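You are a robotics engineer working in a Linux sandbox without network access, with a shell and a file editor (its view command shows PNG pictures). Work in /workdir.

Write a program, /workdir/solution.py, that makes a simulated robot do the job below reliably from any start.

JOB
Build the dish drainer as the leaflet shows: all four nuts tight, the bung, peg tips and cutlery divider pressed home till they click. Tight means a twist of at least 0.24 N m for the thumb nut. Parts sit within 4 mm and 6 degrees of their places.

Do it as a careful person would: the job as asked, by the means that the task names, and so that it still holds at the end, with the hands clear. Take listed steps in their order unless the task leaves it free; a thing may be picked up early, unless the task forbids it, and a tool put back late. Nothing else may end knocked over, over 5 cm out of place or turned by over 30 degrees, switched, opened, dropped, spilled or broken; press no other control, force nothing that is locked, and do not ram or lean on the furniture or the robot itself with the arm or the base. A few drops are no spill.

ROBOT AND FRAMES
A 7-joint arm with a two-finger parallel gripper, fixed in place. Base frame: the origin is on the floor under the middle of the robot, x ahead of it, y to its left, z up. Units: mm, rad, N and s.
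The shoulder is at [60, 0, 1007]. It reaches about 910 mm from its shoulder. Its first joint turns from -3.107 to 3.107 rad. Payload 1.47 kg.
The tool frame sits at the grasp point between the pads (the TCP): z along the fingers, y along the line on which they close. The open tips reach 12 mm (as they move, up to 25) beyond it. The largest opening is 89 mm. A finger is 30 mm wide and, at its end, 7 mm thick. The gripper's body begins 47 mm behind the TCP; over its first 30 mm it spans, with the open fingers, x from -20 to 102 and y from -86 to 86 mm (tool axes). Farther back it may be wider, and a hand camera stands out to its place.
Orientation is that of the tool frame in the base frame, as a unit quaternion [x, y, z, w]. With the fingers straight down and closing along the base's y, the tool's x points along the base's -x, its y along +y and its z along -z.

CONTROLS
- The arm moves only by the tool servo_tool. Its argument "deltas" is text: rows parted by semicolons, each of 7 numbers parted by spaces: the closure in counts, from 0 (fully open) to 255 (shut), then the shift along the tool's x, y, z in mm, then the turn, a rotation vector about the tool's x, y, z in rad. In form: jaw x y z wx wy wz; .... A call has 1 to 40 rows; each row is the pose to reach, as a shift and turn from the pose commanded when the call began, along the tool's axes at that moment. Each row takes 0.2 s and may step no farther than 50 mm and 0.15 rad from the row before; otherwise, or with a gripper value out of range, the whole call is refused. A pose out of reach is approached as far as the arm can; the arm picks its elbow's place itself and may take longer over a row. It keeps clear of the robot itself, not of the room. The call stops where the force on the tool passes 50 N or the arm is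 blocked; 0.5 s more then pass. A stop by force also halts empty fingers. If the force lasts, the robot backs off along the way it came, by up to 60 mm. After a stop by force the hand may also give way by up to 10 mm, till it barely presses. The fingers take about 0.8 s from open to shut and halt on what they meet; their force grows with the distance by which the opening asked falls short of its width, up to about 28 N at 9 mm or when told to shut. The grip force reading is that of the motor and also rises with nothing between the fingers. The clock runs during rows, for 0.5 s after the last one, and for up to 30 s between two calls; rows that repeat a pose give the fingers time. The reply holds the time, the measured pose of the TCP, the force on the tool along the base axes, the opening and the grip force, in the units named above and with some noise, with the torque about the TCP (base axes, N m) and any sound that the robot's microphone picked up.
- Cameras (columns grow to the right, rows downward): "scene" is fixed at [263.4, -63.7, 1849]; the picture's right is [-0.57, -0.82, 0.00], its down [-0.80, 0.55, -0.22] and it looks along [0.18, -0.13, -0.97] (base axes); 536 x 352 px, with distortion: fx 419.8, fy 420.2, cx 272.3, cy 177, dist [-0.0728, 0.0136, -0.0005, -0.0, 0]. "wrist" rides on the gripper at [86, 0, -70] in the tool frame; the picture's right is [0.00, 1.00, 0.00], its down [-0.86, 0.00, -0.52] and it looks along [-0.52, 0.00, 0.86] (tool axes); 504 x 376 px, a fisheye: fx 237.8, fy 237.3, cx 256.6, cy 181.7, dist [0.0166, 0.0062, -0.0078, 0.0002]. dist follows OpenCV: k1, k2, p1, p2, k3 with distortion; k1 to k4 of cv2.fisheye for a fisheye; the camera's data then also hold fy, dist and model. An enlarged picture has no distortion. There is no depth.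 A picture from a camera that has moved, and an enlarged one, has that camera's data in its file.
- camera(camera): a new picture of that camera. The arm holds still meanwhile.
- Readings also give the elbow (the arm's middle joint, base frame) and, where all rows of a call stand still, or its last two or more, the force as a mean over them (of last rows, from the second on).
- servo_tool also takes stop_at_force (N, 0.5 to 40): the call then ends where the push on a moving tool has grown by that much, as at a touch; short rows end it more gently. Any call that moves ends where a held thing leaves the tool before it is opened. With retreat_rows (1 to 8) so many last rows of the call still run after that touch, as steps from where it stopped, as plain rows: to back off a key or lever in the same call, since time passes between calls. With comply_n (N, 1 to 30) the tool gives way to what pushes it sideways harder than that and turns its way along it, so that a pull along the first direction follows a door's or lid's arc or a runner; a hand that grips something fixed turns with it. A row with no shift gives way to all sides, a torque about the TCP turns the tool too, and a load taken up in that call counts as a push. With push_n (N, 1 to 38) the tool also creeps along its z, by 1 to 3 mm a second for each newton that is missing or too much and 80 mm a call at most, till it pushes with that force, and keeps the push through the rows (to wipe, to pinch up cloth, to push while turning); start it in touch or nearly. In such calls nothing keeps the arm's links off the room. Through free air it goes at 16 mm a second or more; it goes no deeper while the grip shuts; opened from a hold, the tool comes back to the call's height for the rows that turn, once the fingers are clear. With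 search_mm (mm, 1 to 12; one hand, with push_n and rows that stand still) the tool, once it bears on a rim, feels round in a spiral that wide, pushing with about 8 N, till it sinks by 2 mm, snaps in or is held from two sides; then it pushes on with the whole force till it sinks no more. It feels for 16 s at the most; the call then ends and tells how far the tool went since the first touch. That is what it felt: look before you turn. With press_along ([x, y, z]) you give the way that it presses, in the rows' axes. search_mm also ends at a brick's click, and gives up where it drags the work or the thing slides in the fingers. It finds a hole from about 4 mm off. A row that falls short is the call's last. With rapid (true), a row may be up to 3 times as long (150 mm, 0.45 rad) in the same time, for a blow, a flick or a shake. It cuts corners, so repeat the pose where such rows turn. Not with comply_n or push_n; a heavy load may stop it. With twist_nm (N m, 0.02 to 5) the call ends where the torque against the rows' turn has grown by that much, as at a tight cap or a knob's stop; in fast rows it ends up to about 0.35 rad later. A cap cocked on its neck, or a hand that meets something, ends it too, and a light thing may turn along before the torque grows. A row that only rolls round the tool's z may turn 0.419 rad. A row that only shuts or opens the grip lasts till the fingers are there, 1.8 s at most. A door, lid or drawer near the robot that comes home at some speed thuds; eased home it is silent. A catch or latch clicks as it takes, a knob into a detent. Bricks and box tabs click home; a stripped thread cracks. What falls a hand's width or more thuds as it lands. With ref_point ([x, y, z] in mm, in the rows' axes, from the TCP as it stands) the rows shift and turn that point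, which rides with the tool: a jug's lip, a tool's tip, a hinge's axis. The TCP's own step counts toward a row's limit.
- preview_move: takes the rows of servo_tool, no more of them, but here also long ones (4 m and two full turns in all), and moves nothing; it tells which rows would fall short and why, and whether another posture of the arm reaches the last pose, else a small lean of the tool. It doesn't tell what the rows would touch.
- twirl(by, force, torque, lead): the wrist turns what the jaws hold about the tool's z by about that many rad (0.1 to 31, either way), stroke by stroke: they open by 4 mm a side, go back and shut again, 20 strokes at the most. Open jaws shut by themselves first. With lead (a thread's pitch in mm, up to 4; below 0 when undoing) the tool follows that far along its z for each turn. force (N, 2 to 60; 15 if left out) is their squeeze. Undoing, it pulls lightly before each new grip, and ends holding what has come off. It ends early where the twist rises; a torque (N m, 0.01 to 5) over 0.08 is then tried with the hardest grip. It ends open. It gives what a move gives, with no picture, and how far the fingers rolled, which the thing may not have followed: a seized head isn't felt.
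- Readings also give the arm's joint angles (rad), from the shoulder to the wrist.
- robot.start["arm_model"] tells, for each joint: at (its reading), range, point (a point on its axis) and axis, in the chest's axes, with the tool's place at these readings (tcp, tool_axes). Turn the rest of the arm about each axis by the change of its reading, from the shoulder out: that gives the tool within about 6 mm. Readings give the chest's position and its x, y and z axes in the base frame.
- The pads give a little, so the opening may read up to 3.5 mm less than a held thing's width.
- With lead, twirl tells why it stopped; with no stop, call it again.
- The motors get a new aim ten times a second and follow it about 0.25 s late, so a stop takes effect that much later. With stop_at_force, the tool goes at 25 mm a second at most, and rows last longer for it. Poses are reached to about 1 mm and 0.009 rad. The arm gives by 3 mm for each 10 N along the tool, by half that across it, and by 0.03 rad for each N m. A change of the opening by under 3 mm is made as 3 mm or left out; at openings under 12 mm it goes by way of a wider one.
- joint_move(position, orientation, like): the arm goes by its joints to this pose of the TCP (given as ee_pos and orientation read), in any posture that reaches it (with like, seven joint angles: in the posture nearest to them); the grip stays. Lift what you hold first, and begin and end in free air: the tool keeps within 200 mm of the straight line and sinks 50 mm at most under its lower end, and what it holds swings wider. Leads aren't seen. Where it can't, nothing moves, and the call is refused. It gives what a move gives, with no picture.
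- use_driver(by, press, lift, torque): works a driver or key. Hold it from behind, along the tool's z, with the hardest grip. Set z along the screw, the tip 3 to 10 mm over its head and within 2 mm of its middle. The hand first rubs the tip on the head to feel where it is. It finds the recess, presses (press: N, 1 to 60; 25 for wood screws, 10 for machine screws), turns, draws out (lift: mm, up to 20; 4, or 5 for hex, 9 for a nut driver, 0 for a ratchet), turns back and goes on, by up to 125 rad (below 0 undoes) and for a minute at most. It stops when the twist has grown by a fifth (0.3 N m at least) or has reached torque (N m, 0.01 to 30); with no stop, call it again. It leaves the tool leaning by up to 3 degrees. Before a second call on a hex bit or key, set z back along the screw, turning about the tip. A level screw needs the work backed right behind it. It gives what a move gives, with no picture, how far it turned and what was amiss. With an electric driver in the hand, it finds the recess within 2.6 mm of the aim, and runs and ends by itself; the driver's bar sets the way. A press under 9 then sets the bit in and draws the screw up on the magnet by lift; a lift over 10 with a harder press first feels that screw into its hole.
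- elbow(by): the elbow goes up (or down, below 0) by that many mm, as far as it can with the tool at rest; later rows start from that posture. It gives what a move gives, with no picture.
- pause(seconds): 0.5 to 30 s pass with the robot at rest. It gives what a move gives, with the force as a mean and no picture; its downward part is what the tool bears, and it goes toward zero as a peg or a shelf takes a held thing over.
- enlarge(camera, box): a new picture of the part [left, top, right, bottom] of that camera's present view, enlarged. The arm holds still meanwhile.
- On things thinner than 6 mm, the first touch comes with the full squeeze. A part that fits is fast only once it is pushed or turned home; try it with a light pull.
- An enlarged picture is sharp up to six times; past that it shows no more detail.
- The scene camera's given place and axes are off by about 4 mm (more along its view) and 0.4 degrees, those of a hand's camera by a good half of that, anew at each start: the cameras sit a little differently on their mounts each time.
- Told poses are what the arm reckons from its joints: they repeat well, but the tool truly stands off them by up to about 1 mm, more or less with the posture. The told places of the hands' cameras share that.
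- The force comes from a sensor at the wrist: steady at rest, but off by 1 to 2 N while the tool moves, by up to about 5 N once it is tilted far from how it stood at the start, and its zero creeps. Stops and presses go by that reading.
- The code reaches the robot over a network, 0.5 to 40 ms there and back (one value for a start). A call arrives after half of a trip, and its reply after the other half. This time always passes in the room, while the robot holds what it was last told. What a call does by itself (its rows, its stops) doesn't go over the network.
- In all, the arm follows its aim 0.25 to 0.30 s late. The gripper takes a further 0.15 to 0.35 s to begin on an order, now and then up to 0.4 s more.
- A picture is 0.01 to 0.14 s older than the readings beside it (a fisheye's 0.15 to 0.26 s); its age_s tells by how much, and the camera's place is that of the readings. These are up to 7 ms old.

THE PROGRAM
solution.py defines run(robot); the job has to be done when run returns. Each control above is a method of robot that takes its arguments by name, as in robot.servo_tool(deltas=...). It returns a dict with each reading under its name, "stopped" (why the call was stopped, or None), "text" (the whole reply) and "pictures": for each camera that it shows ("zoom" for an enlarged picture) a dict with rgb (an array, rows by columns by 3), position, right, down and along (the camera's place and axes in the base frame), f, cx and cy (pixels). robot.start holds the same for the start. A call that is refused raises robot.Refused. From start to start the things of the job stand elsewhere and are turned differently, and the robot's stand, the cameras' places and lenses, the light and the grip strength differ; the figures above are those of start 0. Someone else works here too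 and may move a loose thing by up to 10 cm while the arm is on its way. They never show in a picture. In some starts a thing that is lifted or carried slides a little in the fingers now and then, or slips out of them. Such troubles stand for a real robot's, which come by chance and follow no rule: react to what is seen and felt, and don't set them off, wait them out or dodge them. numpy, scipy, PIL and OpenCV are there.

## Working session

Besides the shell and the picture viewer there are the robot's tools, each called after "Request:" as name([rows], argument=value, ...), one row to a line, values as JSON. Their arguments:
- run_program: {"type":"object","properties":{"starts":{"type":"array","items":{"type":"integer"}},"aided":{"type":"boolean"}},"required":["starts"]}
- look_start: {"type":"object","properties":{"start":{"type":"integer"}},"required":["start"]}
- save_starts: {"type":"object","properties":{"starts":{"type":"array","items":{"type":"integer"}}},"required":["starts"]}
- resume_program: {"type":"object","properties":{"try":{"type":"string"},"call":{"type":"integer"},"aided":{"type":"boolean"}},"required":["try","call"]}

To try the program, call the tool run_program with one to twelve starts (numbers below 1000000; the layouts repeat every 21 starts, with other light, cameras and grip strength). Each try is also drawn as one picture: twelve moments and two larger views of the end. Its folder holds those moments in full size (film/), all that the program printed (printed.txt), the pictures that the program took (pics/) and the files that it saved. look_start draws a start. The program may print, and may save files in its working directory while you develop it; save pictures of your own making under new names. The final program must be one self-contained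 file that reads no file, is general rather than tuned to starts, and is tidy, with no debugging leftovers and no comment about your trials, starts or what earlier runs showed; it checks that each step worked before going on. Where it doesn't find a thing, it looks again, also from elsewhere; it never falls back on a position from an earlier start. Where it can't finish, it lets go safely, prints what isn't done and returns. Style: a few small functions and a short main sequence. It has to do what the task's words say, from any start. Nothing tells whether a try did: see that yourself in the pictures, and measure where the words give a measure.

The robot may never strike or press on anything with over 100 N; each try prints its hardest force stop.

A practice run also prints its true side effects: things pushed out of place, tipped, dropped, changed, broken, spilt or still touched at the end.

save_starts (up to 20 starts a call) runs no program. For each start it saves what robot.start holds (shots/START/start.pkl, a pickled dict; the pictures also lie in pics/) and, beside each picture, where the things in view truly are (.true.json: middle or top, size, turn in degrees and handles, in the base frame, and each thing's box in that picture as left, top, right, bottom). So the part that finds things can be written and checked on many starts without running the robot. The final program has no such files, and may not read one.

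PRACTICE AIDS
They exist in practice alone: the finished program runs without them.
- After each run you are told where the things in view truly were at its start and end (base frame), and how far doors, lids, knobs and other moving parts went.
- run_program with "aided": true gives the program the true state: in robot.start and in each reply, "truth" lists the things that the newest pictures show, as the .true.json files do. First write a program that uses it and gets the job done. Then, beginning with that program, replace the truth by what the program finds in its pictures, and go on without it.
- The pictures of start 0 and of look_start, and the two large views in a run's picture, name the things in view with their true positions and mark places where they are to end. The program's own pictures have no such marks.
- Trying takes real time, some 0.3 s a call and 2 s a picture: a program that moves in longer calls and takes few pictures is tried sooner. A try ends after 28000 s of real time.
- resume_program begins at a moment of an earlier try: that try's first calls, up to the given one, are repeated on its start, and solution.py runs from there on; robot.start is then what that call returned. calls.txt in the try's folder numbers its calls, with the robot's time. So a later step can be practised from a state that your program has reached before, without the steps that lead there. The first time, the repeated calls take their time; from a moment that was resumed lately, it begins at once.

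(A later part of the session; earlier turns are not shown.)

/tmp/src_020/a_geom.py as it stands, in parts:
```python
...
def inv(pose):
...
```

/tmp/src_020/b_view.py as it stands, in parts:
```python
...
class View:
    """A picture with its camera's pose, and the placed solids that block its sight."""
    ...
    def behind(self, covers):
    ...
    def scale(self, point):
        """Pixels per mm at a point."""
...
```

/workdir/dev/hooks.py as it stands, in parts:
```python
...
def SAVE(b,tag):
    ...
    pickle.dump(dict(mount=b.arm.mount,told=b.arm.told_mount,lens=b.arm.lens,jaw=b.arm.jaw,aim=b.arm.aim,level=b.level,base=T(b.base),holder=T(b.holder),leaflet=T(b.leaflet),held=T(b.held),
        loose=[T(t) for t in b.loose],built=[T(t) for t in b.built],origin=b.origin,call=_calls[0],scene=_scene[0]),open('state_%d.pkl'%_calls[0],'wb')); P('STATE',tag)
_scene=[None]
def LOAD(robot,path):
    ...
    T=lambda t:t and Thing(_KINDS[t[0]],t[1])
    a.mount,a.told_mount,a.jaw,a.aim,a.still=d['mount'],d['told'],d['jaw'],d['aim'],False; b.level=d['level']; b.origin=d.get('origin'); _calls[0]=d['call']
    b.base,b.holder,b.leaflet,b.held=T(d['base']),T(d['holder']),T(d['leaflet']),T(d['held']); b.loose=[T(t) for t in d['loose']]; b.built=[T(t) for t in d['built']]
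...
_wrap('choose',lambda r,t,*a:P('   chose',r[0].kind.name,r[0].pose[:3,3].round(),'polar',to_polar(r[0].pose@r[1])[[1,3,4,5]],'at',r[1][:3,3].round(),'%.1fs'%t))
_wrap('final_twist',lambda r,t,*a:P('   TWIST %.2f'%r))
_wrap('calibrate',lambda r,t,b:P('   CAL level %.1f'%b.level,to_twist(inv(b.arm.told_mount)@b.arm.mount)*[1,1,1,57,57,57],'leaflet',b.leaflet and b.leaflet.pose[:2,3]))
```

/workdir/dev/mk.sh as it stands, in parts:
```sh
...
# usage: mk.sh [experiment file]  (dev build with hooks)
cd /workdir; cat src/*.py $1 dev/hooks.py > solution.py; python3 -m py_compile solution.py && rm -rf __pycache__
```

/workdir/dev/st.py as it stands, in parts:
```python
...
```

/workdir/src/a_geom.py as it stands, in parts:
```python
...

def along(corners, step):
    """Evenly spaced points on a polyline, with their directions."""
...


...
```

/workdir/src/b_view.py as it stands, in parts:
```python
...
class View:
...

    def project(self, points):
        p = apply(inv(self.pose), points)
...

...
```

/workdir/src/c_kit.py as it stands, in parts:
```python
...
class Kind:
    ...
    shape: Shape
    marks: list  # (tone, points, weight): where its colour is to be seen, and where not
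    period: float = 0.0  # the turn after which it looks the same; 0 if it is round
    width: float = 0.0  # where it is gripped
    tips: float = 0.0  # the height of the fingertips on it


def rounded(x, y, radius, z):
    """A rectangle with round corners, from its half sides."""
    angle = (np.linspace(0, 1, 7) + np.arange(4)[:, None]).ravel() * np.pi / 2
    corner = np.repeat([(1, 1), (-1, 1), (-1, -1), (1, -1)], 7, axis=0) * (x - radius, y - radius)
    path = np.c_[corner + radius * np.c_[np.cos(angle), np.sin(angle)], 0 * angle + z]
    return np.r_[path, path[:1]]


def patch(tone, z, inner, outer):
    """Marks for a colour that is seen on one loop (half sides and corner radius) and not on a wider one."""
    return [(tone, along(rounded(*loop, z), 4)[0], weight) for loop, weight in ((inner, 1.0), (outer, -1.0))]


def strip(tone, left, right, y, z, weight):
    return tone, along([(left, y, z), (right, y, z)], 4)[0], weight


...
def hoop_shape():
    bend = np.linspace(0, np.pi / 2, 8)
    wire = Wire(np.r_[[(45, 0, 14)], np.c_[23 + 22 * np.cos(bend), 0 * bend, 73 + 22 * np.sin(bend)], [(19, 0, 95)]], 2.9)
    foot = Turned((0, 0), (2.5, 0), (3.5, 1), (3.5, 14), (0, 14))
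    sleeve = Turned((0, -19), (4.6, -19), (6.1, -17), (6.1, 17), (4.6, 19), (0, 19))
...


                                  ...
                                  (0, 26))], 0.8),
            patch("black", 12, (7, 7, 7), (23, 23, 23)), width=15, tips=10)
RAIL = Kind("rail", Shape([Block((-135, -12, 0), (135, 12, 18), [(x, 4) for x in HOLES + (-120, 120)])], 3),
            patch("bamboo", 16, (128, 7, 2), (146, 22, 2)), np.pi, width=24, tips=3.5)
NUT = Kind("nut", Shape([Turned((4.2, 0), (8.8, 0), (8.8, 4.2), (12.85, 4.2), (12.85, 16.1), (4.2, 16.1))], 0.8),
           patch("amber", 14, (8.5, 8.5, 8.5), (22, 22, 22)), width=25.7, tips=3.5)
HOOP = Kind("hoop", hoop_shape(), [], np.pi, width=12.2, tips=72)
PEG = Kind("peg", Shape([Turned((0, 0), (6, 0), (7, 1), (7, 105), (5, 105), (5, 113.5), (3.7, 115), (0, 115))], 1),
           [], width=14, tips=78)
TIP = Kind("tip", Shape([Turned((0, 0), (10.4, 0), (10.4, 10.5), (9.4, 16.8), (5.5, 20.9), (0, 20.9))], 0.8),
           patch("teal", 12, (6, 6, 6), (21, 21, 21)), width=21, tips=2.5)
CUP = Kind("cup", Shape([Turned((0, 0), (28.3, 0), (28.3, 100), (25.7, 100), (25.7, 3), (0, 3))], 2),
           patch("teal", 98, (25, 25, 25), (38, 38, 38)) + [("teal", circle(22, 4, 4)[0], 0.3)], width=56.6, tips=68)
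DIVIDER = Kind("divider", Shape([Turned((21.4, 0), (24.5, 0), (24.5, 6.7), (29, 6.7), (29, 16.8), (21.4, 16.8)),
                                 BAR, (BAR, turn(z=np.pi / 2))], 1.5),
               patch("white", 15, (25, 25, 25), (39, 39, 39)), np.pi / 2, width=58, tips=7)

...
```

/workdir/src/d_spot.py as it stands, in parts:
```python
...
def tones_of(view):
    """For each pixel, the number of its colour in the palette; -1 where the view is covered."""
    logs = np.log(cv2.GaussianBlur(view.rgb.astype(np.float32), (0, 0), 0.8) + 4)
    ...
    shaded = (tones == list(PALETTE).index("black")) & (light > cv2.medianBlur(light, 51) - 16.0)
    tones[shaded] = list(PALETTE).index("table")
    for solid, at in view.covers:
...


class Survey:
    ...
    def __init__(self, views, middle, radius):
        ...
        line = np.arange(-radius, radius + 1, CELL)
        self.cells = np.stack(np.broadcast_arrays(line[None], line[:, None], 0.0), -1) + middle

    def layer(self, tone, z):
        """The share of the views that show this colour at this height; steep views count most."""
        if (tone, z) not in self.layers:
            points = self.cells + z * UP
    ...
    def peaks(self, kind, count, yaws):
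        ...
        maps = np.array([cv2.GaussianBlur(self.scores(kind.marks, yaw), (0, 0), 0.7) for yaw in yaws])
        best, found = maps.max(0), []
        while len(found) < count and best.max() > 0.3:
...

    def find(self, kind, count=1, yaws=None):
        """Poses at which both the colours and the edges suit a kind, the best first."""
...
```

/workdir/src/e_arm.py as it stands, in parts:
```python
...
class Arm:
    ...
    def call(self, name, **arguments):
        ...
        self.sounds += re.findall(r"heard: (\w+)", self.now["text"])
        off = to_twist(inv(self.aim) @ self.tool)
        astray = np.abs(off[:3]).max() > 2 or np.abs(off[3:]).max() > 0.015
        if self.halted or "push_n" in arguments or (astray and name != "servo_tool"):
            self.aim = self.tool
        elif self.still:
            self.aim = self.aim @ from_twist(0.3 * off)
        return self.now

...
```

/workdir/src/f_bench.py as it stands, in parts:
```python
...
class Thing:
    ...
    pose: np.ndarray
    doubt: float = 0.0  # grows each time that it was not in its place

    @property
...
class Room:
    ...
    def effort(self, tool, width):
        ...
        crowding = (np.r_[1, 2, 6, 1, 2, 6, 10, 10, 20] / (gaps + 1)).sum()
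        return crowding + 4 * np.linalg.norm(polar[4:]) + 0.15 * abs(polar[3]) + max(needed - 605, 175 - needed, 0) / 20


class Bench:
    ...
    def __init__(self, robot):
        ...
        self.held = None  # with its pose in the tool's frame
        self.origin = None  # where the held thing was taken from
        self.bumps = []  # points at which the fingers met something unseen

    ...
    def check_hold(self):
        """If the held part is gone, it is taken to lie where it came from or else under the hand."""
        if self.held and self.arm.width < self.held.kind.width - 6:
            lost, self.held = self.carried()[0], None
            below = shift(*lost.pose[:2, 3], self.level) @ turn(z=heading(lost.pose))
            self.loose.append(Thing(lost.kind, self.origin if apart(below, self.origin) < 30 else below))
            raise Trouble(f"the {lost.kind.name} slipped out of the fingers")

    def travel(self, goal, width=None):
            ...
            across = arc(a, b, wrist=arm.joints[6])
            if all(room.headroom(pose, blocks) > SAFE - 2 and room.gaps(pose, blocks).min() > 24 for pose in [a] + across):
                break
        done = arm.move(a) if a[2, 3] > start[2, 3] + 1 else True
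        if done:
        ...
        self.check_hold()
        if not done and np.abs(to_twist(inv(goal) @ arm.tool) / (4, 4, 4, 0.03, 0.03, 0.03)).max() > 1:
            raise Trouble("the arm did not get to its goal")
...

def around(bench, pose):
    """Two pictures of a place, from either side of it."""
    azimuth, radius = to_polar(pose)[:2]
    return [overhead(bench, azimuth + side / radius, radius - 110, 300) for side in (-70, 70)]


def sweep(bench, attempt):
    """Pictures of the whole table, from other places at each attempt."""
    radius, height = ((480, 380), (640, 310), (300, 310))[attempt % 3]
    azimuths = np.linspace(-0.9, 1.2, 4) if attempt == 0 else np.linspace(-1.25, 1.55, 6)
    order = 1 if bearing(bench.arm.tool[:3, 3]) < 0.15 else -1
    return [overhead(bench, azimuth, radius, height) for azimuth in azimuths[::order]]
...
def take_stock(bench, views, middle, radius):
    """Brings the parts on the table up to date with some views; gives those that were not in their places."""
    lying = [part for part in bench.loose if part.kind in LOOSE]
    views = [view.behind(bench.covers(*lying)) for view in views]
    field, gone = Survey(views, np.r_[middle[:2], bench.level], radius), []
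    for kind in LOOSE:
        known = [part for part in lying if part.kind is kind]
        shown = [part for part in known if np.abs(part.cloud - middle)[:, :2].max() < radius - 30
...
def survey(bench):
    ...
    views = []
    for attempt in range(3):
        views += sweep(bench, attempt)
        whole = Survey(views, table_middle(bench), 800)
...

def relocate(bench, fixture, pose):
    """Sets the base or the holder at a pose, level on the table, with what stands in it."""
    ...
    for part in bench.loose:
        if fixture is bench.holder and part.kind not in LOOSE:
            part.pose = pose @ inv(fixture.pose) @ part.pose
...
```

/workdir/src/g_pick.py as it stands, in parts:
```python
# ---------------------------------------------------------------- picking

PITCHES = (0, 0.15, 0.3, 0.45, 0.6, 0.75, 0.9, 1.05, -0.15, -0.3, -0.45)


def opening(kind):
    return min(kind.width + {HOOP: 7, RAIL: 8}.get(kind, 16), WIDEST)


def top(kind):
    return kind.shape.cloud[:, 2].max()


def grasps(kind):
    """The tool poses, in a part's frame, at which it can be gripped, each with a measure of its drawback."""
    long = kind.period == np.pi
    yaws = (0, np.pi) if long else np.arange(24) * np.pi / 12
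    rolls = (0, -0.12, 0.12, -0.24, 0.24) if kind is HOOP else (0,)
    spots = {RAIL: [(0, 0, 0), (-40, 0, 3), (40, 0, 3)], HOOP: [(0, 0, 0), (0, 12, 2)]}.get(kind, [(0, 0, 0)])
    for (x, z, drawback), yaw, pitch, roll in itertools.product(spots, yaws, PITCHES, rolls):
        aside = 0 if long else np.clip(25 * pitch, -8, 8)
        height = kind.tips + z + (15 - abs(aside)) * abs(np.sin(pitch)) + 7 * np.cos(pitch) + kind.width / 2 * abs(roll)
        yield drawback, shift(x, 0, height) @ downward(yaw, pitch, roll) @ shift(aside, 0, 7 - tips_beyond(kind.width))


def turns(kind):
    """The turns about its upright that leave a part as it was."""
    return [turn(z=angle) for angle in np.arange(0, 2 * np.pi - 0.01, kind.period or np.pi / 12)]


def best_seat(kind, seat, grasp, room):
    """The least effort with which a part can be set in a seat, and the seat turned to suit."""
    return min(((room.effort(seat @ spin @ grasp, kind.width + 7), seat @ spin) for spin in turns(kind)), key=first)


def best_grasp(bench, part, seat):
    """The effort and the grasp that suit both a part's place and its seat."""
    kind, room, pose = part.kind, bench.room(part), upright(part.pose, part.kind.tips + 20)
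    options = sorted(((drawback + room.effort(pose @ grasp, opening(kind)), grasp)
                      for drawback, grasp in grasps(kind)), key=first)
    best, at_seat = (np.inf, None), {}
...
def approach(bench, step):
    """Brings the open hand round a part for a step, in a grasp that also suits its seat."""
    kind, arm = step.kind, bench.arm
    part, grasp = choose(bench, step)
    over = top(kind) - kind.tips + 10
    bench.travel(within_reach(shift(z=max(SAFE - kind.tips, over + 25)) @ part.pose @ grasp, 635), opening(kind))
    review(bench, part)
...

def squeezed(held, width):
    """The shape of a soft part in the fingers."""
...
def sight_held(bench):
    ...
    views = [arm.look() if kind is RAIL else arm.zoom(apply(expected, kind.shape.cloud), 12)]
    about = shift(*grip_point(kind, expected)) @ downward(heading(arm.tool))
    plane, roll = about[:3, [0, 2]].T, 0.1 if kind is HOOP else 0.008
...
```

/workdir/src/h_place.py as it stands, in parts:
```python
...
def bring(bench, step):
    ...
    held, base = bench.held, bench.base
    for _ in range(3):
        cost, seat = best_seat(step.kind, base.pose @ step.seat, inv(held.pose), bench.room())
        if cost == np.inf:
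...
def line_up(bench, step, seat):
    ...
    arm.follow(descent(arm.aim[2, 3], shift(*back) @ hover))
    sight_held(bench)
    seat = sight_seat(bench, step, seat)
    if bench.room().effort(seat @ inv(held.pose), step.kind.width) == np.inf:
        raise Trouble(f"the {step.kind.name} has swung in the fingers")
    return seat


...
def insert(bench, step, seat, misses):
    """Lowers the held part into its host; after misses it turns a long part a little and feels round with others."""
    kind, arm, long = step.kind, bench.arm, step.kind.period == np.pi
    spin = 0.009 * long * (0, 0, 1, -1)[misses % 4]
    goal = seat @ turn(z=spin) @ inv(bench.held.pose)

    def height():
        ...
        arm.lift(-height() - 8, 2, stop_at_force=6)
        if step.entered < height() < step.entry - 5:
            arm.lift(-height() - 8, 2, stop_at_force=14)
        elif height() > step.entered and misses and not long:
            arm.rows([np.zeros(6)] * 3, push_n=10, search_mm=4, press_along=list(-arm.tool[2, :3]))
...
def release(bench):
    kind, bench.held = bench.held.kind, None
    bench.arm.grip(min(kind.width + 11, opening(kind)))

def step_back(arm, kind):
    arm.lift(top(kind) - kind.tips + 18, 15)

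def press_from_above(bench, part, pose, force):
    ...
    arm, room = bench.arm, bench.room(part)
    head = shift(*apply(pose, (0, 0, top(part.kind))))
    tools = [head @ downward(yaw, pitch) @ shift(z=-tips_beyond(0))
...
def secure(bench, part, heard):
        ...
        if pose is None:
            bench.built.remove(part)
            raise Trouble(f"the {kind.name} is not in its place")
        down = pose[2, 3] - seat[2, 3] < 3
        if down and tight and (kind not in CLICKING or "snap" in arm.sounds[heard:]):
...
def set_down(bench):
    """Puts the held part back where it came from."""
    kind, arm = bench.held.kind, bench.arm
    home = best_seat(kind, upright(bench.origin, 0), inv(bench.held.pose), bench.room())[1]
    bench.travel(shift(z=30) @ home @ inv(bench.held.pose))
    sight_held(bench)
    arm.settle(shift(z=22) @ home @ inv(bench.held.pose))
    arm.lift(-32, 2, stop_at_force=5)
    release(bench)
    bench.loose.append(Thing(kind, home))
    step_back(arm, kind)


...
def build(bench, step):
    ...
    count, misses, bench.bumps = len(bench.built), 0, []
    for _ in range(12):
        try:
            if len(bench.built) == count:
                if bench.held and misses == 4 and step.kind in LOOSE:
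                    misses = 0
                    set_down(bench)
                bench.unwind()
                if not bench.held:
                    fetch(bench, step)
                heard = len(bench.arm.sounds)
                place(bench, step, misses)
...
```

```bash
cd /workdir; ls runs/022_start10/pics | head -20 | tr '\n' ' '; cat dev/ltile.py | head -20; cat > /tmp/a.py <<'E'
import sys; sys.path.insert(0,'/workdir/dev')
from st import *
fs=sorted(glob.glob('/workdir/runs/022_start10/pics/*wrist.png')); print(len(fs))
pal=np.array([(200,120,60),(0,0,0),(0,200,255),(255,255,255),(120,190,220),(30,70,130),(160,160,0),(255,0,255)],np.uint8)
ims=[]
for f in [fs[i] for i in (1,4,14,15)]:
    p=json.load(open(f[:-4]+'.json')); p['rgb']=cv2.imread(f)[:,:,::-1]
    v=View(p,told_pose(p)); t=tones_of(v); ims.append(np.vstack([overlay(v,[]),pal[t]]))
cv2.imwrite('/tmp/t.png',np.hstack(ims))
E
python3 /tmp/a.py
```

```text
000_scene.json 000_scene.png 000_wrist.json 000_wrist.png 004_wrist.json 004_wrist.png 007_wrist.json 007_wrist.png 011_wrist.json 011_wrist.png 016_wrist.json 016_wrist.png 020_wrist.json 020_wrist.png 024_wrist.json 024_wrist.png 027_wrist.json 027_wrist.png 031_wrist.json 031_wrist.png import sys, cv2, numpy as np, pickle
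def tile(ims,cols,out):
    H=max(i.shape[0] for i in ims);W=max(i.shape[1] for i in ims)
    ims=[np.pad(i,((0,H-i.shape[0]),(0,W-i.shape[1]),(0,0))) for i in ims]
    while len(ims)%cols: ims.append(np.zeros_like(ims[0]))
    cv2.imwrite(out,np.vstack([np.hstack(ims[i:i+cols]) for i in range(0,len(ims),cols)]))
def getpic(L,i): return list(L[i-1][2]['pictures'].values())[0]
if __name__=='__main__':
    L=pickle.load(open(sys.argv[1]+'/log.pkl','rb')); out=sys.argv[2]; cols=int(sys.argv[3]); sc=float(sys.argv[4]); ims=[]
    for i in sys.argv[5:]:
        im=getpic(L,int(i))['rgb'][:,:,::-1].copy()
        im=(255*(im/255.)**0.7).astype(np.uint8)
        im=cv2.resize(im,None,fx=sc,fy=sc,interpolation=cv2.INTER_CUBIC if sc>1 else cv2.INTER_AREA)
        cv2.putText(im,i,(3,14),0,0.45,(0,255,255),1); ims.append(im)
    tile(ims,cols,out)
16
```

View /tmp/t.png

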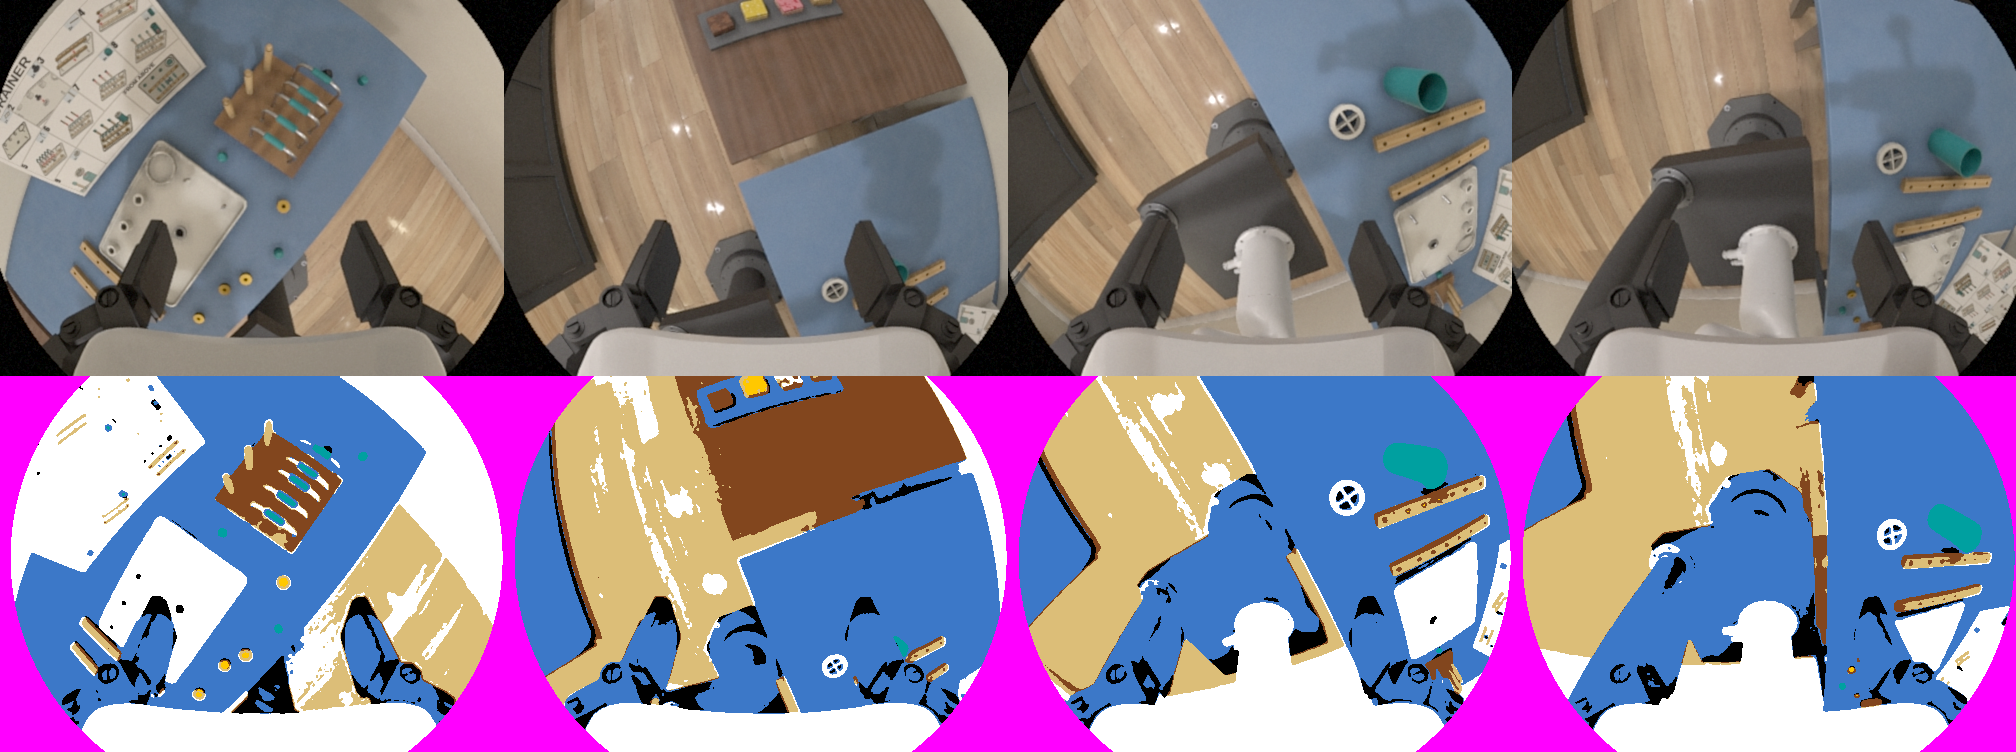

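```bash
cd /workdir; rm -rf /tmp/src_022; cp -r src /tmp/src_022; python3 - <<'E'
def edit(p,*pairs):
    s=open(p).read()
    for a,b in pairs:
        assert s.count(a)==1,(p,a,s.count(a))
        s=s.replace(a,b)
    open(p,'w').write(s)

edit('src/a_geom.py',
('''def along(corners, step):''','''def differ(a, b, distance, angle):
    twist = np.abs(to_twist(inv(a) @ b))
    return twist[:3].max() > distance or twist[3:].max() > angle


def upright(pose, height):
    """The pose stood up straight about its point at this height."""
    return shift(*apply(pose, (0, 0, height))) @ turn(z=heading(pose)) @ shift(z=-height)


def along(corners, step):'''))

edit('src/b_view.py',
('''    def project(self, points):''','''    def reduced(self, factor):
        view = copy.copy(self)
        view.rgb = cv2.resize(self.rgb, None, fx=factor, fy=factor, interpolation=cv2.INTER_AREA)
        view.focal, view.centre = self.focal * factor, (self.centre + 0.5) * factor - 0.5
        view.size, view.cache = np.array(view.rgb.shape[1::-1]), {}
        return view

    def project(self, points):'''))

edit('src/c_kit.py',
('''    marks: list  # (tone, points, weight): where its colour is to be seen, and where not
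    period: float = 0.0  # the turn after which it looks the same; 0 if it is round
    width: float = 0.0  # where it is gripped
    tips: float = 0.0  # the height of the fingertips on it
''','''    marks: list  # (tone, points, weight): where its colour is to be seen, and where not
    period: float = 0.0  # the turn after which it looks the same; 0 if it is round
    width: float = 0.0  # where it is gripped
    tips: float = 0.0  # the height of the fingertips on it
    grip: float = 0.0  # the height at which the pads bear on it

    @property
    def tone(self):
        return self.marks[0][0]

    @property
    def top(self):
        return self.shape.cloud[:, 2].max()

    @property
    def long(self):
        return self.period == np.pi

    def resting(self, pose, level):
        """The pose, raised or lowered until the thing touches a level."""
        return shift(z=level - apply(pose, self.shape.cloud)[:, 2].min()) @ pose
'''),
('width=15, tips=10)','width=15, tips=10, grip=20)'),
('width=24, tips=3.5)','width=24, tips=3.5, grip=11)'),
('width=25.7, tips=3.5)','width=25.7, tips=3.5, grip=11.5)'),
('hoop_shape(), [], np.pi, width=12.2, tips=72)','hoop_shape(), [strip("teal", -15, 15, 0, 95, 1)], np.pi, width=12.2, tips=72, grip=95)'),
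('           [], width=14, tips=78)','           patch("bamboo", 110, (3, 3, 3), (15, 15, 15)), width=14, tips=78, grip=86)'),
('width=21, tips=2.5)','width=21, tips=2.5, grip=10.5)'),
(''' + [("teal", circle(22, 4, 4)[0], 0.3)], width=56.6, tips=68)''',''' + [("teal", circle(22, 4, 4)[0], 0.3)],
           width=56.6, tips=68, grip=76)'''),
('width=58, tips=7)','width=58, tips=7, grip=12)'),
('''    wire = Wire(np.r_[[(45, 0, 14)], np.c_[23 + 22 * np.cos(bend), 0 * bend, 73 + 22 * np.sin(bend)], [(19, 0, 95)]], 2.9)
''','''    corner = np.c_[23 + 22 * np.cos(bend), 0 * bend, 73 + 22 * np.sin(bend)]
    wire = Wire(np.r_[[(45, 0, 14)], corner, [(19, 0, 95)]], 2.9)
'''),
('''TIP = Kind("tip", Shape([Turned((0, 0), (10.4, 0), (10.4, 10.5), (9.4, 16.8), (5.5, 20.9), (0, 20.9))], 0.8),''',
'''TIP = Kind("tip", Shape([Turned((0, 10), (5, 10), (5, 0), (10.4, 0), (10.4, 10.5), (9.4, 16.8), (5.5, 20.9),
                                (0, 20.9))], 0.8),'''))

edit('src/d_spot.py',
('''    """For each pixel, the number of its colour in the palette; -1 where the view is covered."""''',
 '''    """For each pixel, the number of its colour in the palette; one more for shade, -1 where the view is covered."""'''),
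('''    tones[shaded] = list(PALETTE).index("table")''','''    tones[shaded] = len(PALETTE)'''),
('''line[:, None], 0.0), -1) + middle
''','''line[:, None], 0.0), -1) + middle
        self.table = cv2.erode(np.uint8(self.layer("table", 0) > 0.6), np.ones((4, 4), np.uint8))
        if self.table.any():
            cv2.fillConvexPoly(self.table, cv2.convexHull(cv2.findNonZero(self.table)), 1)
'''),
('''        best, found = maps.max(0), []''','''        best, found = maps.max(0) * self.table, []'''),
('''    def find(self, kind, count=1, yaws=None):''','''    def patches(self, kind):
        """The middles of all patches of a kind's colour."""
        share = np.max([self.layer(kind.tone, z) for z in np.arange(8, kind.top + 20, 12)], axis=0) * self.table
        solid = cv2.erode(np.uint8(share > 0.7), np.ones((2, 2), np.uint8))
        middles = cv2.connectedComponentsWithStats(solid)[3][1:]
        return [shift(*self.cells[0, 0]) @ shift(*CELL * middle) for middle in middles]

    def find(self, kind, count=1, yaws=None):'''))

edit('src/e_arm.py',
('''        off = to_twist(inv(self.aim) @ self.tool)
        astray = np.abs(off[:3]).max() > 2 or np.abs(off[3:]).max() > 0.015
        if self.halted or "push_n" in arguments or (astray and name != "servo_tool"):
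            self.aim = self.tool
        elif self.still:
            self.aim = self.aim @ from_twist(0.3 * off)
''','''        astray = name != "servo_tool" and differ(self.aim, self.tool, 2, 0.015)
        if self.halted or astray or "push_n" in arguments:
            self.aim = self.tool
        elif self.still:
            self.aim = self.aim @ from_twist(0.3 * to_twist(inv(self.aim) @ self.tool))
'''))

edit('src/f_bench.py',
('''    doubt: float = 0.0  # grows each time that it was not in its place
''','''    fallen: bool = False  # it does not stand as it was laid out
    doubt: float = 0.0  # grows with each attempt to take it
'''),
('''        self.origin = None  # where the held thing was taken from
''','''        self.places = []  # the parts that have been taken, as they stood
        self.lost = None  # where a missing part was last
        self.sweeps = itertools.cycle([(480, 380, 4), (640, 310, 6), (300, 310, 6)])  # radius, height, pictures
'''),
('''        """If the held part is gone, it is taken to lie where it came from or else under the hand."""
        if self.held and self.arm.width < self.held.kind.width - 6:
            lost, self.held = self.carried()[0], None
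            below = shift(*lost.pose[:2, 3], self.level) @ turn(z=heading(lost.pose))
            self.loose.append(Thing(lost.kind, self.origin if apart(below, self.origin) < 30 else below))
            raise Trouble(f"the {lost.kind.name} slipped out of the fingers")
''','''        """If the held part is gone, it is to be looked for first under the hand."""
        if self.held and self.arm.width < self.held.kind.width - 6:
            kind, self.lost, self.held = self.held.kind, self.arm.tool @ self.held.pose, None
            if apart(self.lost, self.places[-1].pose) < 30:
                self.loose.append(Thing(kind, self.places[-1].pose, doubt=-10))
            raise Trouble(f"the {kind.name} slipped out of the fingers")
'''),
('''            if all(room.headroom(pose, blocks) > SAFE - 2 and room.gaps(pose, blocks).min() > 24 for pose in [a] + across):
''','''            if all(room.headroom(pose, blocks) > SAFE - 2 and room.gaps(pose, blocks).min() > 24
                   for pose in [a] + across):
'''),
('''        if not done and np.abs(to_twist(inv(goal) @ arm.tool) / (4, 4, 4, 0.03, 0.03, 0.03)).max() > 1:''',
 '''        if not done and differ(goal, arm.tool, 4, 0.03):'''),
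('''        return crowding + 4 * np.linalg.norm(polar[4:]) + 0.15 * abs(polar[3]) + max(needed - 605, 175 - needed, 0) / 20
''','''        strain = max(needed - 605, 175 - needed, 0) / 20
        return crowding + strain + 4 * np.linalg.norm(polar[4:]) + 0.15 * abs(polar[3])
'''),
('''def around(bench, pose):
    """Two pictures of a place, from either side of it."""
    azimuth, radius = to_polar(pose)[:2]
    return [overhead(bench, azimuth + side / radius, radius - 110, 300) for side in (-70, 70)]


def sweep(bench, attempt):
    """Pictures of the whole table, from other places at each attempt."""
    radius, height = ((480, 380), (640, 310), (300, 310))[attempt % 3]
    azimuths = np.linspace(-0.9, 1.2, 4) if attempt == 0 else np.linspace(-1.25, 1.55, 6)
''','''def beside(bench, pose, side, height):
    azimuth, radius = to_polar(pose)[:2]
    return overhead(bench, azimuth + side / radius, radius - 0.37 * height, height)


def around(bench, pose):
    """Two pictures of a place, from either side of it."""
    return [beside(bench, pose, side, 300) for side in (-70, 70)]


def sweep(bench):
    """Pictures of the whole table, from other places each time."""
    radius, height, count = next(bench.sweeps)
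    azimuths = 0.15 + np.linspace(-0.175, 0.175, count) * (count + 2)
'''),
('''    lying = [part for part in bench.loose if part.kind in LOOSE]
    views = [view.behind(bench.covers(*lying)) for view in views]''','''    standing = [part for part in bench.loose if part.kind in LOOSE and not part.fallen]
    views = [view.behind(bench.covers(*standing)) for view in views]'''),
('''known = [part for part in lying if part.kind is kind]''','''known = [part for part in standing if part.kind is kind]'''),
('''    for attempt in range(3):
        views += sweep(bench, attempt)''','''    for _ in range(3):
        views += sweep(bench)'''),
('''        if fixture is bench.holder and part.kind not in LOOSE:''','''        if fixture is bench.holder and fixture.overlies(part.pose):'''),
('''def relocate(bench, fixture, pose):''','''def examine(bench, kind, spot):
    """The part that is near a spot, however it lies, from close looks on two sides; None if there is none."""
    middle = shift(z=kind.grip if kind is HOOP else kind.top / 2)
    size = np.linalg.norm(apply(inv(middle), kind.shape.cloud), axis=1).max()
    level = bench.level + (FLOOR if bench.base.overlies(spot) else HOLDER.top if bench.holder.overlies(spot) else 0)
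    point, views = np.r_[spot[:2, 3], level + 10], []
    for side in (-55, 55):
        beside(bench, spot, side, 200)
        views.append(bench.arm.zoom(point[None], size + 30).behind(bench.covers()))
    small = [view.reduced(min(30 / (size * view.scale(point)), 1)) for view in views]
    tilts = np.arange(8 if kind.long else 13) * np.pi / 12
    guesses = [kind.resting(shift(*point) @ turn(z=yaw) @ turn(x=tilt) @ inv(middle), level)
               for tilt in tilts for yaw in np.arange(0, 2 * np.pi, 0.16 / max(np.sin(tilt), kind.long, 0.01))]
    slid = sorted((slide(small[0], kind.shape, guess, 30, np.eye(3)[:2]) for guess in guesses), key=first)
    found = []
    for _, pose in slid[-24:]:
        pose = slide(small[1], kind.shape, pose, 25, np.outer((1, 0), unit(point - views[0].eye)))[1]
        for pictures in (small, views):
            pose = refine(pictures, kind.shape, pose, pose, (8, 8, 8, 0.2, 0.2, 0.2), pose @ middle)
        found.append((match(views, kind.shape, pose), pose))
    score, pose = max(found, key=first)
    twins = [part for part in bench.things() if part.kind is kind and apart(part.pose @ middle, pose @ middle) < 14]
    if score < 0.5 or twins:
        return None
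    if lean(pose) > 0.2 or (kind in LOOSE and pose[2, 3] > bench.level + 5):
        return Thing(kind, pose, fallen=True)
    return Thing(kind, kind.resting(upright(pose, 0), bench.level) if kind in LOOSE else pose)


def search(bench, kind):
    """Looks for a missing part, standing or fallen: round where it was last, or else all over the table."""
    near, bench.lost = bench.lost, None
    views = sweep(bench) if near is None else around(bench, near)
    take_stock(bench, views, table_middle(bench), 800)
    if not bench.lacking(kind):
        return
    alike = [thing for thing in bench.things() if thing.kind.tone == kind.tone or thing is bench.leaflet]
    covers = [(solid, at) for thing in alike for solid, at in thing.solids if not isinstance(solid, Wire)]
    spots = Survey([view.behind(covers) for view in views], table_middle(bench), 800).patches(kind)
    spots = [spot for spot in spots if not any(thing.overlies(spot) for thing in alike)]
    for spot in sorted(spots, key=lambda spot: apart(spot, bench.base.pose if near is None else near))[:5]:
        part = examine(bench, kind, spot)
        if part:
            return bench.loose.append(part)


def relocate(bench, fixture, pose):'''))

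s=open('src/g_pick.py').read()
tail=s[s.index('def squeezed('):]
tail=tail.replace("shift(*grip_point(kind, expected))","shift(*apply(expected, (0, 0, kind.grip)))")
head='''# ---------------------------------------------------------------- picking

PITCHES = (0, 0.15, 0.3, 0.45, 0.6, 0.75, 0.9, 1.05, -0.15, -0.3, -0.45, -0.55)
YAWS = np.arange(24) * np.pi / 12


def opening(kind):
    return min(kind.width + {HOOP: 7, RAIL: 8, BUNG: 22}.get(kind, 16), WIDEST)


def pinch(kind, yaw, pitch, roll=0.0):
    """The tool's pose for a grip over the origin, with the lowest corner of the fingers at its height."""
    aside = 0 if kind.long else np.clip(25 * pitch, -8, 8)
    height = (15 - abs(aside)) * abs(np.sin(pitch)) + 7 * np.cos(pitch) + kind.width / 2 * abs(roll)
    return shift(z=height) @ downward(yaw, pitch, roll) @ shift(aside, 0, 7 - tips_beyond(kind.width))


def grasps(part):
    """The tool poses, in the frame of a part's stance, at which it can be gripped, each with its drawback."""
    kind = part.kind
    if not part.fallen:
        spots = {RAIL: [(0, 0, 0), (-40, 0, 3), (40, 0, 3)], HOOP: [(0, 0, 0), (0, 12, 2)]}.get(kind, [(0, 0, 0)])
        rolls = (0, -0.12, 0.12, -0.24, 0.24) if kind is HOOP else (0,)
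        return [(drawback, shift(x, 0, kind.tips + z) @ pinch(kind, yaw, pitch, roll)) for x, z, drawback in spots
                for yaw in YAWS[::12 if kind.long else 1] for pitch in PITCHES for roll in rolls]
    axis, heights = part.pose[:3, 0 if kind.long else 2], part.cloud[:, 2]
    x, y, z = apply(part.pose, (0, 0, kind.grip))
    spot = inv(part.pose) @ shift(x, y, max(heights.min() + 1.5, z - 9, heights.max() - 45))
    yaws = np.arctan2(axis[1], axis[0]) + YAWS[::1 if abs(axis[2]) > 0.97 else 12]
    return [(0, spot @ pinch(kind, yaw, pitch)) for yaw in yaws for pitch in PITCHES]


def stance(part):
    """The pose that a part takes between the fingers; in the holder it may lean a little."""
    return part.pose if part.fallen else upright(part.pose, part.kind.tips + 20)


def best_seat(kind, seat, grasp, room, period):
    """The least effort with which a part can be set in a seat, and the seat turned to suit."""
    seats = [frame(turn(z=yaw)[:3, :3] @ seat[:3, :3], seat[:3, 3]) for yaw in YAWS[::int(period / 0.26) or 1]]
    return min(((room.effort(seat @ grasp, kind.width + 7), seat) for seat in seats), key=first)


def best_rest(bench, kind, grasp, room):
    """The least effort with which a part can be put down where one has stood, and its pose there. If the hand
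    cannot lean far enough, a squat part is left to settle, and one that is upside down is laid on its side."""
    across = turn(z=np.pi / 2 - np.arctan2(grasp[1, 1], grasp[0, 1]))
    tilts = [(0, 0)] + [(10, 0.3)] * int(kind.top < 30) + [(40, np.pi / 2)] * int(grasp[2, 2] > 0.3)
    options = [(np.inf, bench.places[-1].pose)]
    for place in bench.places[::-1]:
        free = room.tree.query(place.pose[:3, 3] + 30 * UP)[0] > 24
        if place.kind is kind and (kind.long or kind is PEG):
            options += [best_seat(kind, upright(place.pose, 0), grasp, room, kind.period)] * int(free or kind is not RAIL)
        elif free and (place.kind is kind or (place.kind is RAIL and not kind.long)):
            for (drawback, tilt), way in itertools.product(tilts, (1, -1)):
                rest = kind.resting(shift(*place.pose[:3, 3]) @ turn(y=way * tilt) @ across, bench.level)
                cost, rest = best_seat(kind, rest, grasp, room, 0)
                options.append((cost + drawback, rest))
    return min(options, key=first)


def best_grasp(bench, part, seat):
    """The effort and the grasp that suit both a part's place and its seat; a fallen part is stood up first."""
    kind, room = part.kind, bench.room(part)
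    options = sorted(((drawback + room.effort(stance(part) @ grasp, opening(kind)), grasp)
                      for drawback, grasp in grasps(part)), key=first)
    best, onward = (np.inf, None), {}
    for cost, grasp in options:
        if cost < best[0]:
            key = grasp.tobytes() if kind.period and not part.fallen else tuple(grasp[2].round(1 if part.fallen else 3))
            if key not in onward:
                onward[key] = (best_rest(bench, kind, grasp, room) if part.fallen and kind is not HOOP
                               else best_seat(kind, seat, grasp, room, kind.period))[0]
            best = min(best, (cost + onward[key], grasp), key=first)
    return best[0] + part.doubt - 100 * part.fallen, best[1]


def forget(bench, part):
    bench.loose.remove(part)
    bench.lost = part.pose


def choose(bench, step):
    """The part that is to be taken for a step, and its grasp."""
    seat = bench.base.pose @ step.seat
    options = [best_grasp(bench, part, seat) + (part,) for part in bench.loose if part.kind is step.kind]
    if not options:
        raise Trouble(f"no {step.kind.name} is to be seen")
    cost, grasp, part = min(options, key=first)
    part.doubt += 0.5
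    if cost == np.inf or part.doubt > 4:
        forget(bench, part)
        raise Trouble(f"the {step.kind.name} is out of reach or hemmed in")
    return part, grasp


def review(bench, part):
    """Looks down on a part and its surroundings, and finds again what has been moved."""
    view = bench.arm.look()
    if part.kind not in LOOSE and not part.fallen and bench.holder.overlies(part.pose):
        if not sight_fixture(bench, bench.holder, view):
            refind(bench, bench.holder)
    for gone in take_stock(bench, [view], part.pose[:3, 3], 240):
        if bench.lacking(gone.kind):
            bench.lost = gone.pose
            search(bench, gone.kind)


def sight(bench, part):
    """Looks closely at a loose part and corrects its pose; False if it is not there."""
    kind, arm = part.kind, bench.arm
    view = arm.look() if kind is RAIL else arm.zoom(part.cloud[part.cloud[:, 2] > part.cloud[:, 2].max() - 45], 16)
    spread = {HOOP: (1.5, 1.5, 0, 0.1, 0.005, 0.02), PEG: (1.5, 1.5, 0, 0.02, 0.02, 0)}.get(
        kind, (10, 10, 0, 0, 0, 0.05 * bool(kind.period)))
    about = part.pose
    if part.fallen:
        spread, about = (5, 5, 0.5, 0.03, 0.03, 0.1), shift(*part.cloud.mean(0))
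    guesses = [part.pose @ turn(x=angle) for angle in (np.arange(-3, 4) * 0.05 if kind is HOOP else (0,))]
    score, pose = fit([view.behind(bench.covers(part))], kind.shape, part.pose, spread, 8, about, guesses)
    there = score > (0.45 if part.fallen else 0.55)
    if there:
        part.pose = pose
    return there


def clearing(part):
    """How far the fingers must rise from their grip to be clear of a part."""
    return np.ptp(part.cloud[:, 2]).clip(max=45) + 10 if part.fallen else part.kind.top - part.kind.tips + 10


def approach(bench, step):
    """Brings the open hand round a part for a step, in a grasp that also suits its seat."""
    kind, arm = step.kind, bench.arm
    part, grasp = choose(bench, step)
    height = max(SAFE - kind.tips * (not part.fallen), clearing(part) + 25)
    bench.travel(within_reach(shift(z=height) @ part.pose @ grasp, 635), opening(kind))
    review(bench, part)
    part, grasp = choose(bench, step)
    over = clearing(part)
    bench.travel(shift(z=over) @ stance(part) @ grasp, opening(kind))
    if not sight(bench, part):
        forget(bench, part)
        bench.loose += filter(None, [examine(bench, kind, part.pose @ shift(z=kind.grip))])
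        raise Trouble(f"the {kind.name} is not as it was")
    arm.settle(shift(z=over - 5) @ stance(part) @ grasp)
    if arm.halted or not arm.lift(5 - over, 5, stop_at_force=8):
        bench.bumps.append(apply(arm.fingertips, np.outer((1, -1), (0, arm.width / 2 + 6, 0))))
        raise Trouble(f"the fingers met something on their way to the {kind.name}")
    return part


def centred(kind, pose):
    """The pose, in the tool's frame, into which the shutting fingers push a part."""
    axis, point = pose[:3, 0 if kind.long else 2], apply(pose, (0, 0, kind.grip))
    return shift(point[0], 0, point[2]) @ turn(*np.cross(axis, unit(axis * (1, 0, 1)))) @ shift(*-point) @ pose


def fetch(bench, step):
    """Takes a part for a step and lifts it clear."""
    kind, arm = step.kind, bench.arm
    if bench.lacking(kind):
        search(bench, kind)
    part = approach(bench, step)
    arm.grip(0)
    if not kind.width - 5 < arm.width < opening(kind) - 4:
        arm.grip(opening(kind))
        raise Trouble(f"the fingers missed the {kind.name}")
    bench.loose.remove(part)
    bench.places += [part] * (not part.fallen)
    bench.held = Thing(kind, centred(kind, inv(arm.tool) @ part.pose), part.fallen and kind is not HOOP)
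    arm.lift(24, 8)
    bench.check_hold()


'''
open('src/g_pick.py','w').write(head+tail)

edit('src/h_place.py',
('''best_seat(step.kind, base.pose @ step.seat, inv(held.pose), bench.room())''','''best_seat(step.kind, base.pose @ step.seat, inv(held.pose), bench.room(), step.kind.period)'''),
('''    sight_held(bench)
    seat = sight_seat(bench, step, seat)
    if bench.room().effort(seat @ inv(held.pose), step.kind.width) == np.inf:
        raise Trouble(f"the {step.kind.name} has swung in the fingers")
    return seat
''','''    before = held.pose
    sight_held(bench)
    if differ(before, held.pose, 5, 0.05):
        raise Trouble(f"the {step.kind.name} has moved in the fingers")
    return sight_seat(bench, step, seat)
'''),
('''    kind, arm, long = step.kind, bench.arm, step.kind.period == np.pi
    spin = 0.009 * long * (0, 0, 1, -1)[misses % 4]
    goal = seat @ turn(z=spin) @ inv(bench.held.pose)
''','''    kind, arm = step.kind, bench.arm
    goal = seat @ turn(z=0.009 * kind.long * (0, 0, 1, -1)[misses % 4]) @ inv(bench.held.pose)
    caught = step.entry - {RAIL: 5, HOOP: 2 if misses else 5}.get(kind, 1.2)  # below this the chamfers lead it
'''),
('''        if step.entered < height() < step.entry - 5:
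            arm.lift(-height() - 8, 2, stop_at_force=14)
        elif height() > step.entered and misses and not long:''','''        if step.entered < height() < caught:
            arm.lift(-height() - 8, 2, stop_at_force=14)
        elif height() > step.entered and misses and not kind.long:'''),
('''    bench.arm.grip(min(kind.width + 11, opening(kind)))''','''    bench.arm.grip(min(bench.arm.width + 11.5, opening(kind)))'''),
('''top(kind) - kind.tips + 18''','''kind.top - kind.tips + 18'''),
('''top(part.kind)''','''part.kind.top'''),
('''            bench.built.remove(part)
''','''            bench.built.remove(part)
            bench.lost = seat
'''),
('''    """Puts the held part back where it came from."""
    kind, arm = bench.held.kind, bench.arm
    home = best_seat(kind, upright(bench.origin, 0), inv(bench.held.pose), bench.room())[1]
    bench.travel(shift(z=30) @ home @ inv(bench.held.pose))
    sight_held(bench)
    arm.settle(shift(z=22) @ home @ inv(bench.held.pose))
    arm.lift(-32, 2, stop_at_force=5)
    release(bench)
    bench.loose.append(Thing(kind, home))
    step_back(arm, kind)
''','''    """Puts the held part down in a free place."""
    held, arm = bench.held, bench.arm
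    bench.travel(shift(z=60) @ arm.aim)
    sight_held(bench)
    cost, rest = best_rest(bench, held.kind, inv(held.pose), bench.room())
    if cost == np.inf:
        raise Trouble(f"there is no place for the {held.kind.name} as it is held")
    bench.travel(shift(z=30) @ rest @ inv(held.pose))
    arm.settle(shift(z=22) @ rest @ inv(held.pose))
    arm.lift(-32, 2, stop_at_force=4)
    release(bench)
    part = Thing(held.kind, rest if lean(rest) > 1 else upright(rest, 0), lean(rest) > 1)
    bench.loose.append(part)
    arm.lift(clearing(part) + 8, 15)
'''),
('''    for _ in range(12):
        try:
            if len(bench.built) == count:
                if bench.held and misses == 4 and step.kind in LOOSE:
                    misses = 0
                    set_down(bench)
                bench.unwind()
                if not bench.held:
                    fetch(bench, step)
''','''    for _ in range(20):
        try:
            if len(bench.built) == count:
                bench.unwind()
                if not bench.held:
                    fetch(bench, step)
                if bench.held.fallen or (misses == 4 and step.kind in LOOSE):
                    misses = 0
                    set_down(bench)
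                    continue
'''))

edit('dev/hooks.py',
("origin=b.origin,","places=[T(t) for t in b.places],"),
("b.origin=d.get('origin');","b.places=[T(t) for t in d.get('places',[])];"),
("_wrap('final_twist'","_wrap('examine',lambda r,t,b,k,spot:P('   EXAMINE',k.name,spot[:2,3].round(),r and (r.pose[:3,3].round(1),'lean %.0f'%np.degrees(lean(r.pose)),r.fallen),'%.1fs'%t,_exam[0]))\n_exam=[None]; _match=match\ndef match(views,shape,pose):\n    s=_match(views,shape,pose); f=sys._getframe(1)\n    if f.f_code.co_name=='examine' and len(f.f_locals['found'])==23:\n        sc,po=max(f.f_locals['found']+[(s,pose)],key=first); _exam[0]=('%.2f'%sc,[SNAP(v,[(shape,po)],'examine %.2f'%sc) for v in views])\n        pickle.dump(([dict(rgb=v.rgb,focal=v.focal,centre=v.centre,lens=v.lens,pose=v.pose) for v in views],f.f_locals['kind'].name.upper(),f.f_locals['spot'],po,_last[0]),open('fits/%03d.pkl'%_exam[0][1][0],'wb'))\n    return s\n_wrap('best_rest',lambda r,t,*a:sys._getframe(2).f_code.co_name=='set_down' and P('   REST %.1f'%r[0],r[1][:3,3].round(),'lean %.0f'%np.degrees(lean(r[1])),'polar',to_polar(r[1]@a[2])[[1,3,4,5]]))\n_wrap('final_twist'"))
E
dev/mk.sh; awk 'length>120{print FILENAME": "FNR}' src/*.py; grep -n 'top(\|turns(\|grip_point\|origin' src/*.py
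```

```text
src/g_pick.py: 53
src/a_geom.py:32:def frame(axes, origin):
src/a_geom.py:34:    pose[:3, :3], pose[:3, 3] = axes, origin
src/c_kit.py:18:    def top(self):
src/g_pick.py:12:    """The tool's pose for a grip over the origin, with the lowest corner of the fingers at its height."""
```

```bash
cd /workdir; cat > dev/ed.py <<'E'
def edit(p,*pairs):
    s=open(p).read()
    for a,b in pairs:
        assert s.count(a)==1,(p,a,s.count(a))
        s=s.replace(a,b)
    open(p,'w').write(s)
def between(p,a,b,new):
    s=open(p).read(); i=s.index(a); j=s.index(b,i+1) if b else len(s)
    open(p,'w').write(s[:i]+new+s[j:])
E
python3 - <<'E'
import sys; sys.path.insert(0,'dev')
from ed import *
between('src/g_pick.py','def best_rest(','def forget(','''def best_rest(bench, kind, grasp, room):
    """The least effort with which a part can be put down where one has stood, and its pose there. If the hand
    cannot lean far enough, a squat part is left to settle, and one that is upside down is laid on its side."""
    across = turn(z=np.pi / 2 - np.arctan2(grasp[1, 1], grasp[0, 1]))
    tilts = [(10, 0.3)] * int(kind.top < 30) + [(40, np.pi / 2)] * int(grasp[2, 2] > 0.3)
    lies = [(drawback, turn(y=way * tilt) @ across) for drawback, tilt in tilts for way in (1, -1) if not kind.long]
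    lies += [(0, SAME), (80, frame((downward(0) @ inv(grasp))[:3, :3], 0))]
    options = [(np.inf, None)]
    for place, (drawback, lie) in itertools.product(bench.places, lies):
        if place.kind is kind or place.kind is RAIL:
            rest = kind.resting(upright(place.pose, 0) @ lie, place.pose[2, 3])
            cost, rest = best_seat(kind, rest, grasp, room, np.pi * kind.long)
            points = apply(rest, kind.shape.cloud)
            if room.tree.query(points[points[:, 2] > points[:, 2].mean()])[0].min() > 6:
                options.append((cost + drawback + 80 * (kind is HOOP and place.kind is RAIL), rest))
    return min(options, key=first)


def best_grasp(bench, part, seat):
    """The effort and the grasp that suit both a part's place and its seat; a fallen part is stood up first."""
    kind, room = part.kind, bench.room(part)
    options = sorted(((drawback + room.effort(stance(part) @ grasp, opening(kind)), grasp)
                      for drawback, grasp in grasps(part)), key=first)
    best, onward = (np.inf, None), {}
    for cost, grasp in options:
        if cost < best[0]:
            key = tuple((grasp[2, :3] if part.fallen or not kind.period else grasp.ravel()).round(1))
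            if key not in onward:
                onward[key] = (best_rest(bench, kind, grasp, room) if part.fallen and kind is not HOOP
                               else best_seat(kind, seat, grasp, room, kind.period))[0]
            best = min(best, (cost + onward[key], grasp), key=first)
    return best[0] + part.doubt - 200 * part.fallen, best[1]


''')
edit('src/f_bench.py',('''            if apart(self.lost, self.places[-1].pose) < 30:
                self.loose.append(Thing(kind, self.places[-1].pose, doubt=-10))
''','''            self.loose += [Thing(kind, place.pose, doubt=-10) for place in self.places[-1:]
                           if apart(self.lost, place.pose) < 30]
'''))
edit('src/h_place.py',('''    bench.travel(shift(z=60) @ arm.aim)
''',''),('''    bench.travel(shift(z=30) @ rest @ inv(held.pose))
''','''    bench.travel(shift(z=30) @ rest @ inv(held.pose))
    sight_held(bench)
'''),('''    part = Thing(held.kind, rest if lean(rest) > 1 else upright(rest, 0), lean(rest) > 1)
''','''    part = Thing(held.kind, rest, fallen=lean(rest) > 0.35)
    if not part.fallen and part.kind in LOOSE:
        part.pose = part.kind.resting(upright(rest, 0), bench.level)
'''))
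E
cat > dev/sv.py <<'E'
# offline survey of the first sweep of some runs, against the places found later in those runs
from st import *
import re
def one(run):
    fs=sorted(glob.glob('/workdir/runs/%s/pics/*wrist.png'%run))
    def pic(f):
        p=json.load(open(f[:-4]+'.json')); p['rgb']=cv2.imread(f)[:,:,::-1].copy(); return p
    p0=pic(fs[0]); t=frame(np.array([[0,-.86,-.52],[1,0,0],[0,-.52,.86]]),(86,0,-70)); t=frame(Rotation.from_matrix(t[:3,:3]).as_matrix(),t[:3,3])
    views=[]
    for f in fs[1:5]:
        p=pic(f); c=told_pose(p); views.append(View(p,c,[(b,c@inv(t)) for b in hand_blocks(88.8)]))
    ref=load_state(states(run)[0])
    b=Bench.__new__(Bench); b.level=737.; b.base=b.holder=b.leaflet=b.held=None; b.loose=[]; b.built=[]; b.bumps=[]
    g=globals() if False else survey.__globals__; g['sweep']=lambda bench:views
    try: survey(b)
    except Trouble as e: return run+' '+str(e)
    o=[]
    for th in b.things():
        d=min([apart(th.pose,r.pose) for r in ref.things() if r.kind is th.kind]+[999])
        if d>15: o.append('%s at %s off %.0f'%(th.kind.name,th.pose[:2,3].round(),d))
    return '%s lack %s leaflet %s %s'%(run,[(k.name,b.lacking(k),ref.lacking(k)) for k in LOOSE if b.lacking(k)],bool(b.leaflet),o)
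if __name__=='__main__':
    from multiprocessing import Pool
    for l in Pool(8).map(one,sys.argv[1:]): print(l)
E
nproc; cd dev; time python3 sv.py $(cd ../runs; ls -d 022_* 020_start{8,12,13,14,15,18} 018_start{0,4,6})
```

```text
2
018_start0 lack [] leaflet True []
018_start4 lack [] leaflet True ['cup at [ 72. 456.] off 16']
018_start6 lack [('nut', 1, 1)] leaflet True []
020_start12 lack [] leaflet True []
020_start13 lack [] leaflet True []
020_start14 lack [] leaflet True []
020_start15 lack [] leaflet True []
020_start18 lack [] leaflet True []
020_start8 lack [('nut', 1, 0)] leaflet True []
022_start1 lack [] leaflet True []
022_start10 lack [('bung', 1, 1)] leaflet True []
022_start11 lack [] leaflet True []
022_start16 lack [('nut', 1, 1)] leaflet True []
022_start17 lack [] leaflet True []
022_start19 lack [] leaflet True []
022_start2 lack [] leaflet True []
022_start20 lack [] leaflet True []
022_start3 lack [] leaflet True []
022_start5 lack [] leaflet True []
022_start7 lack [] leaflet True []
022_start9 lack [] leaflet True []
real	2m7.082s
user	4m8.828s
sys	0m1.743s
```

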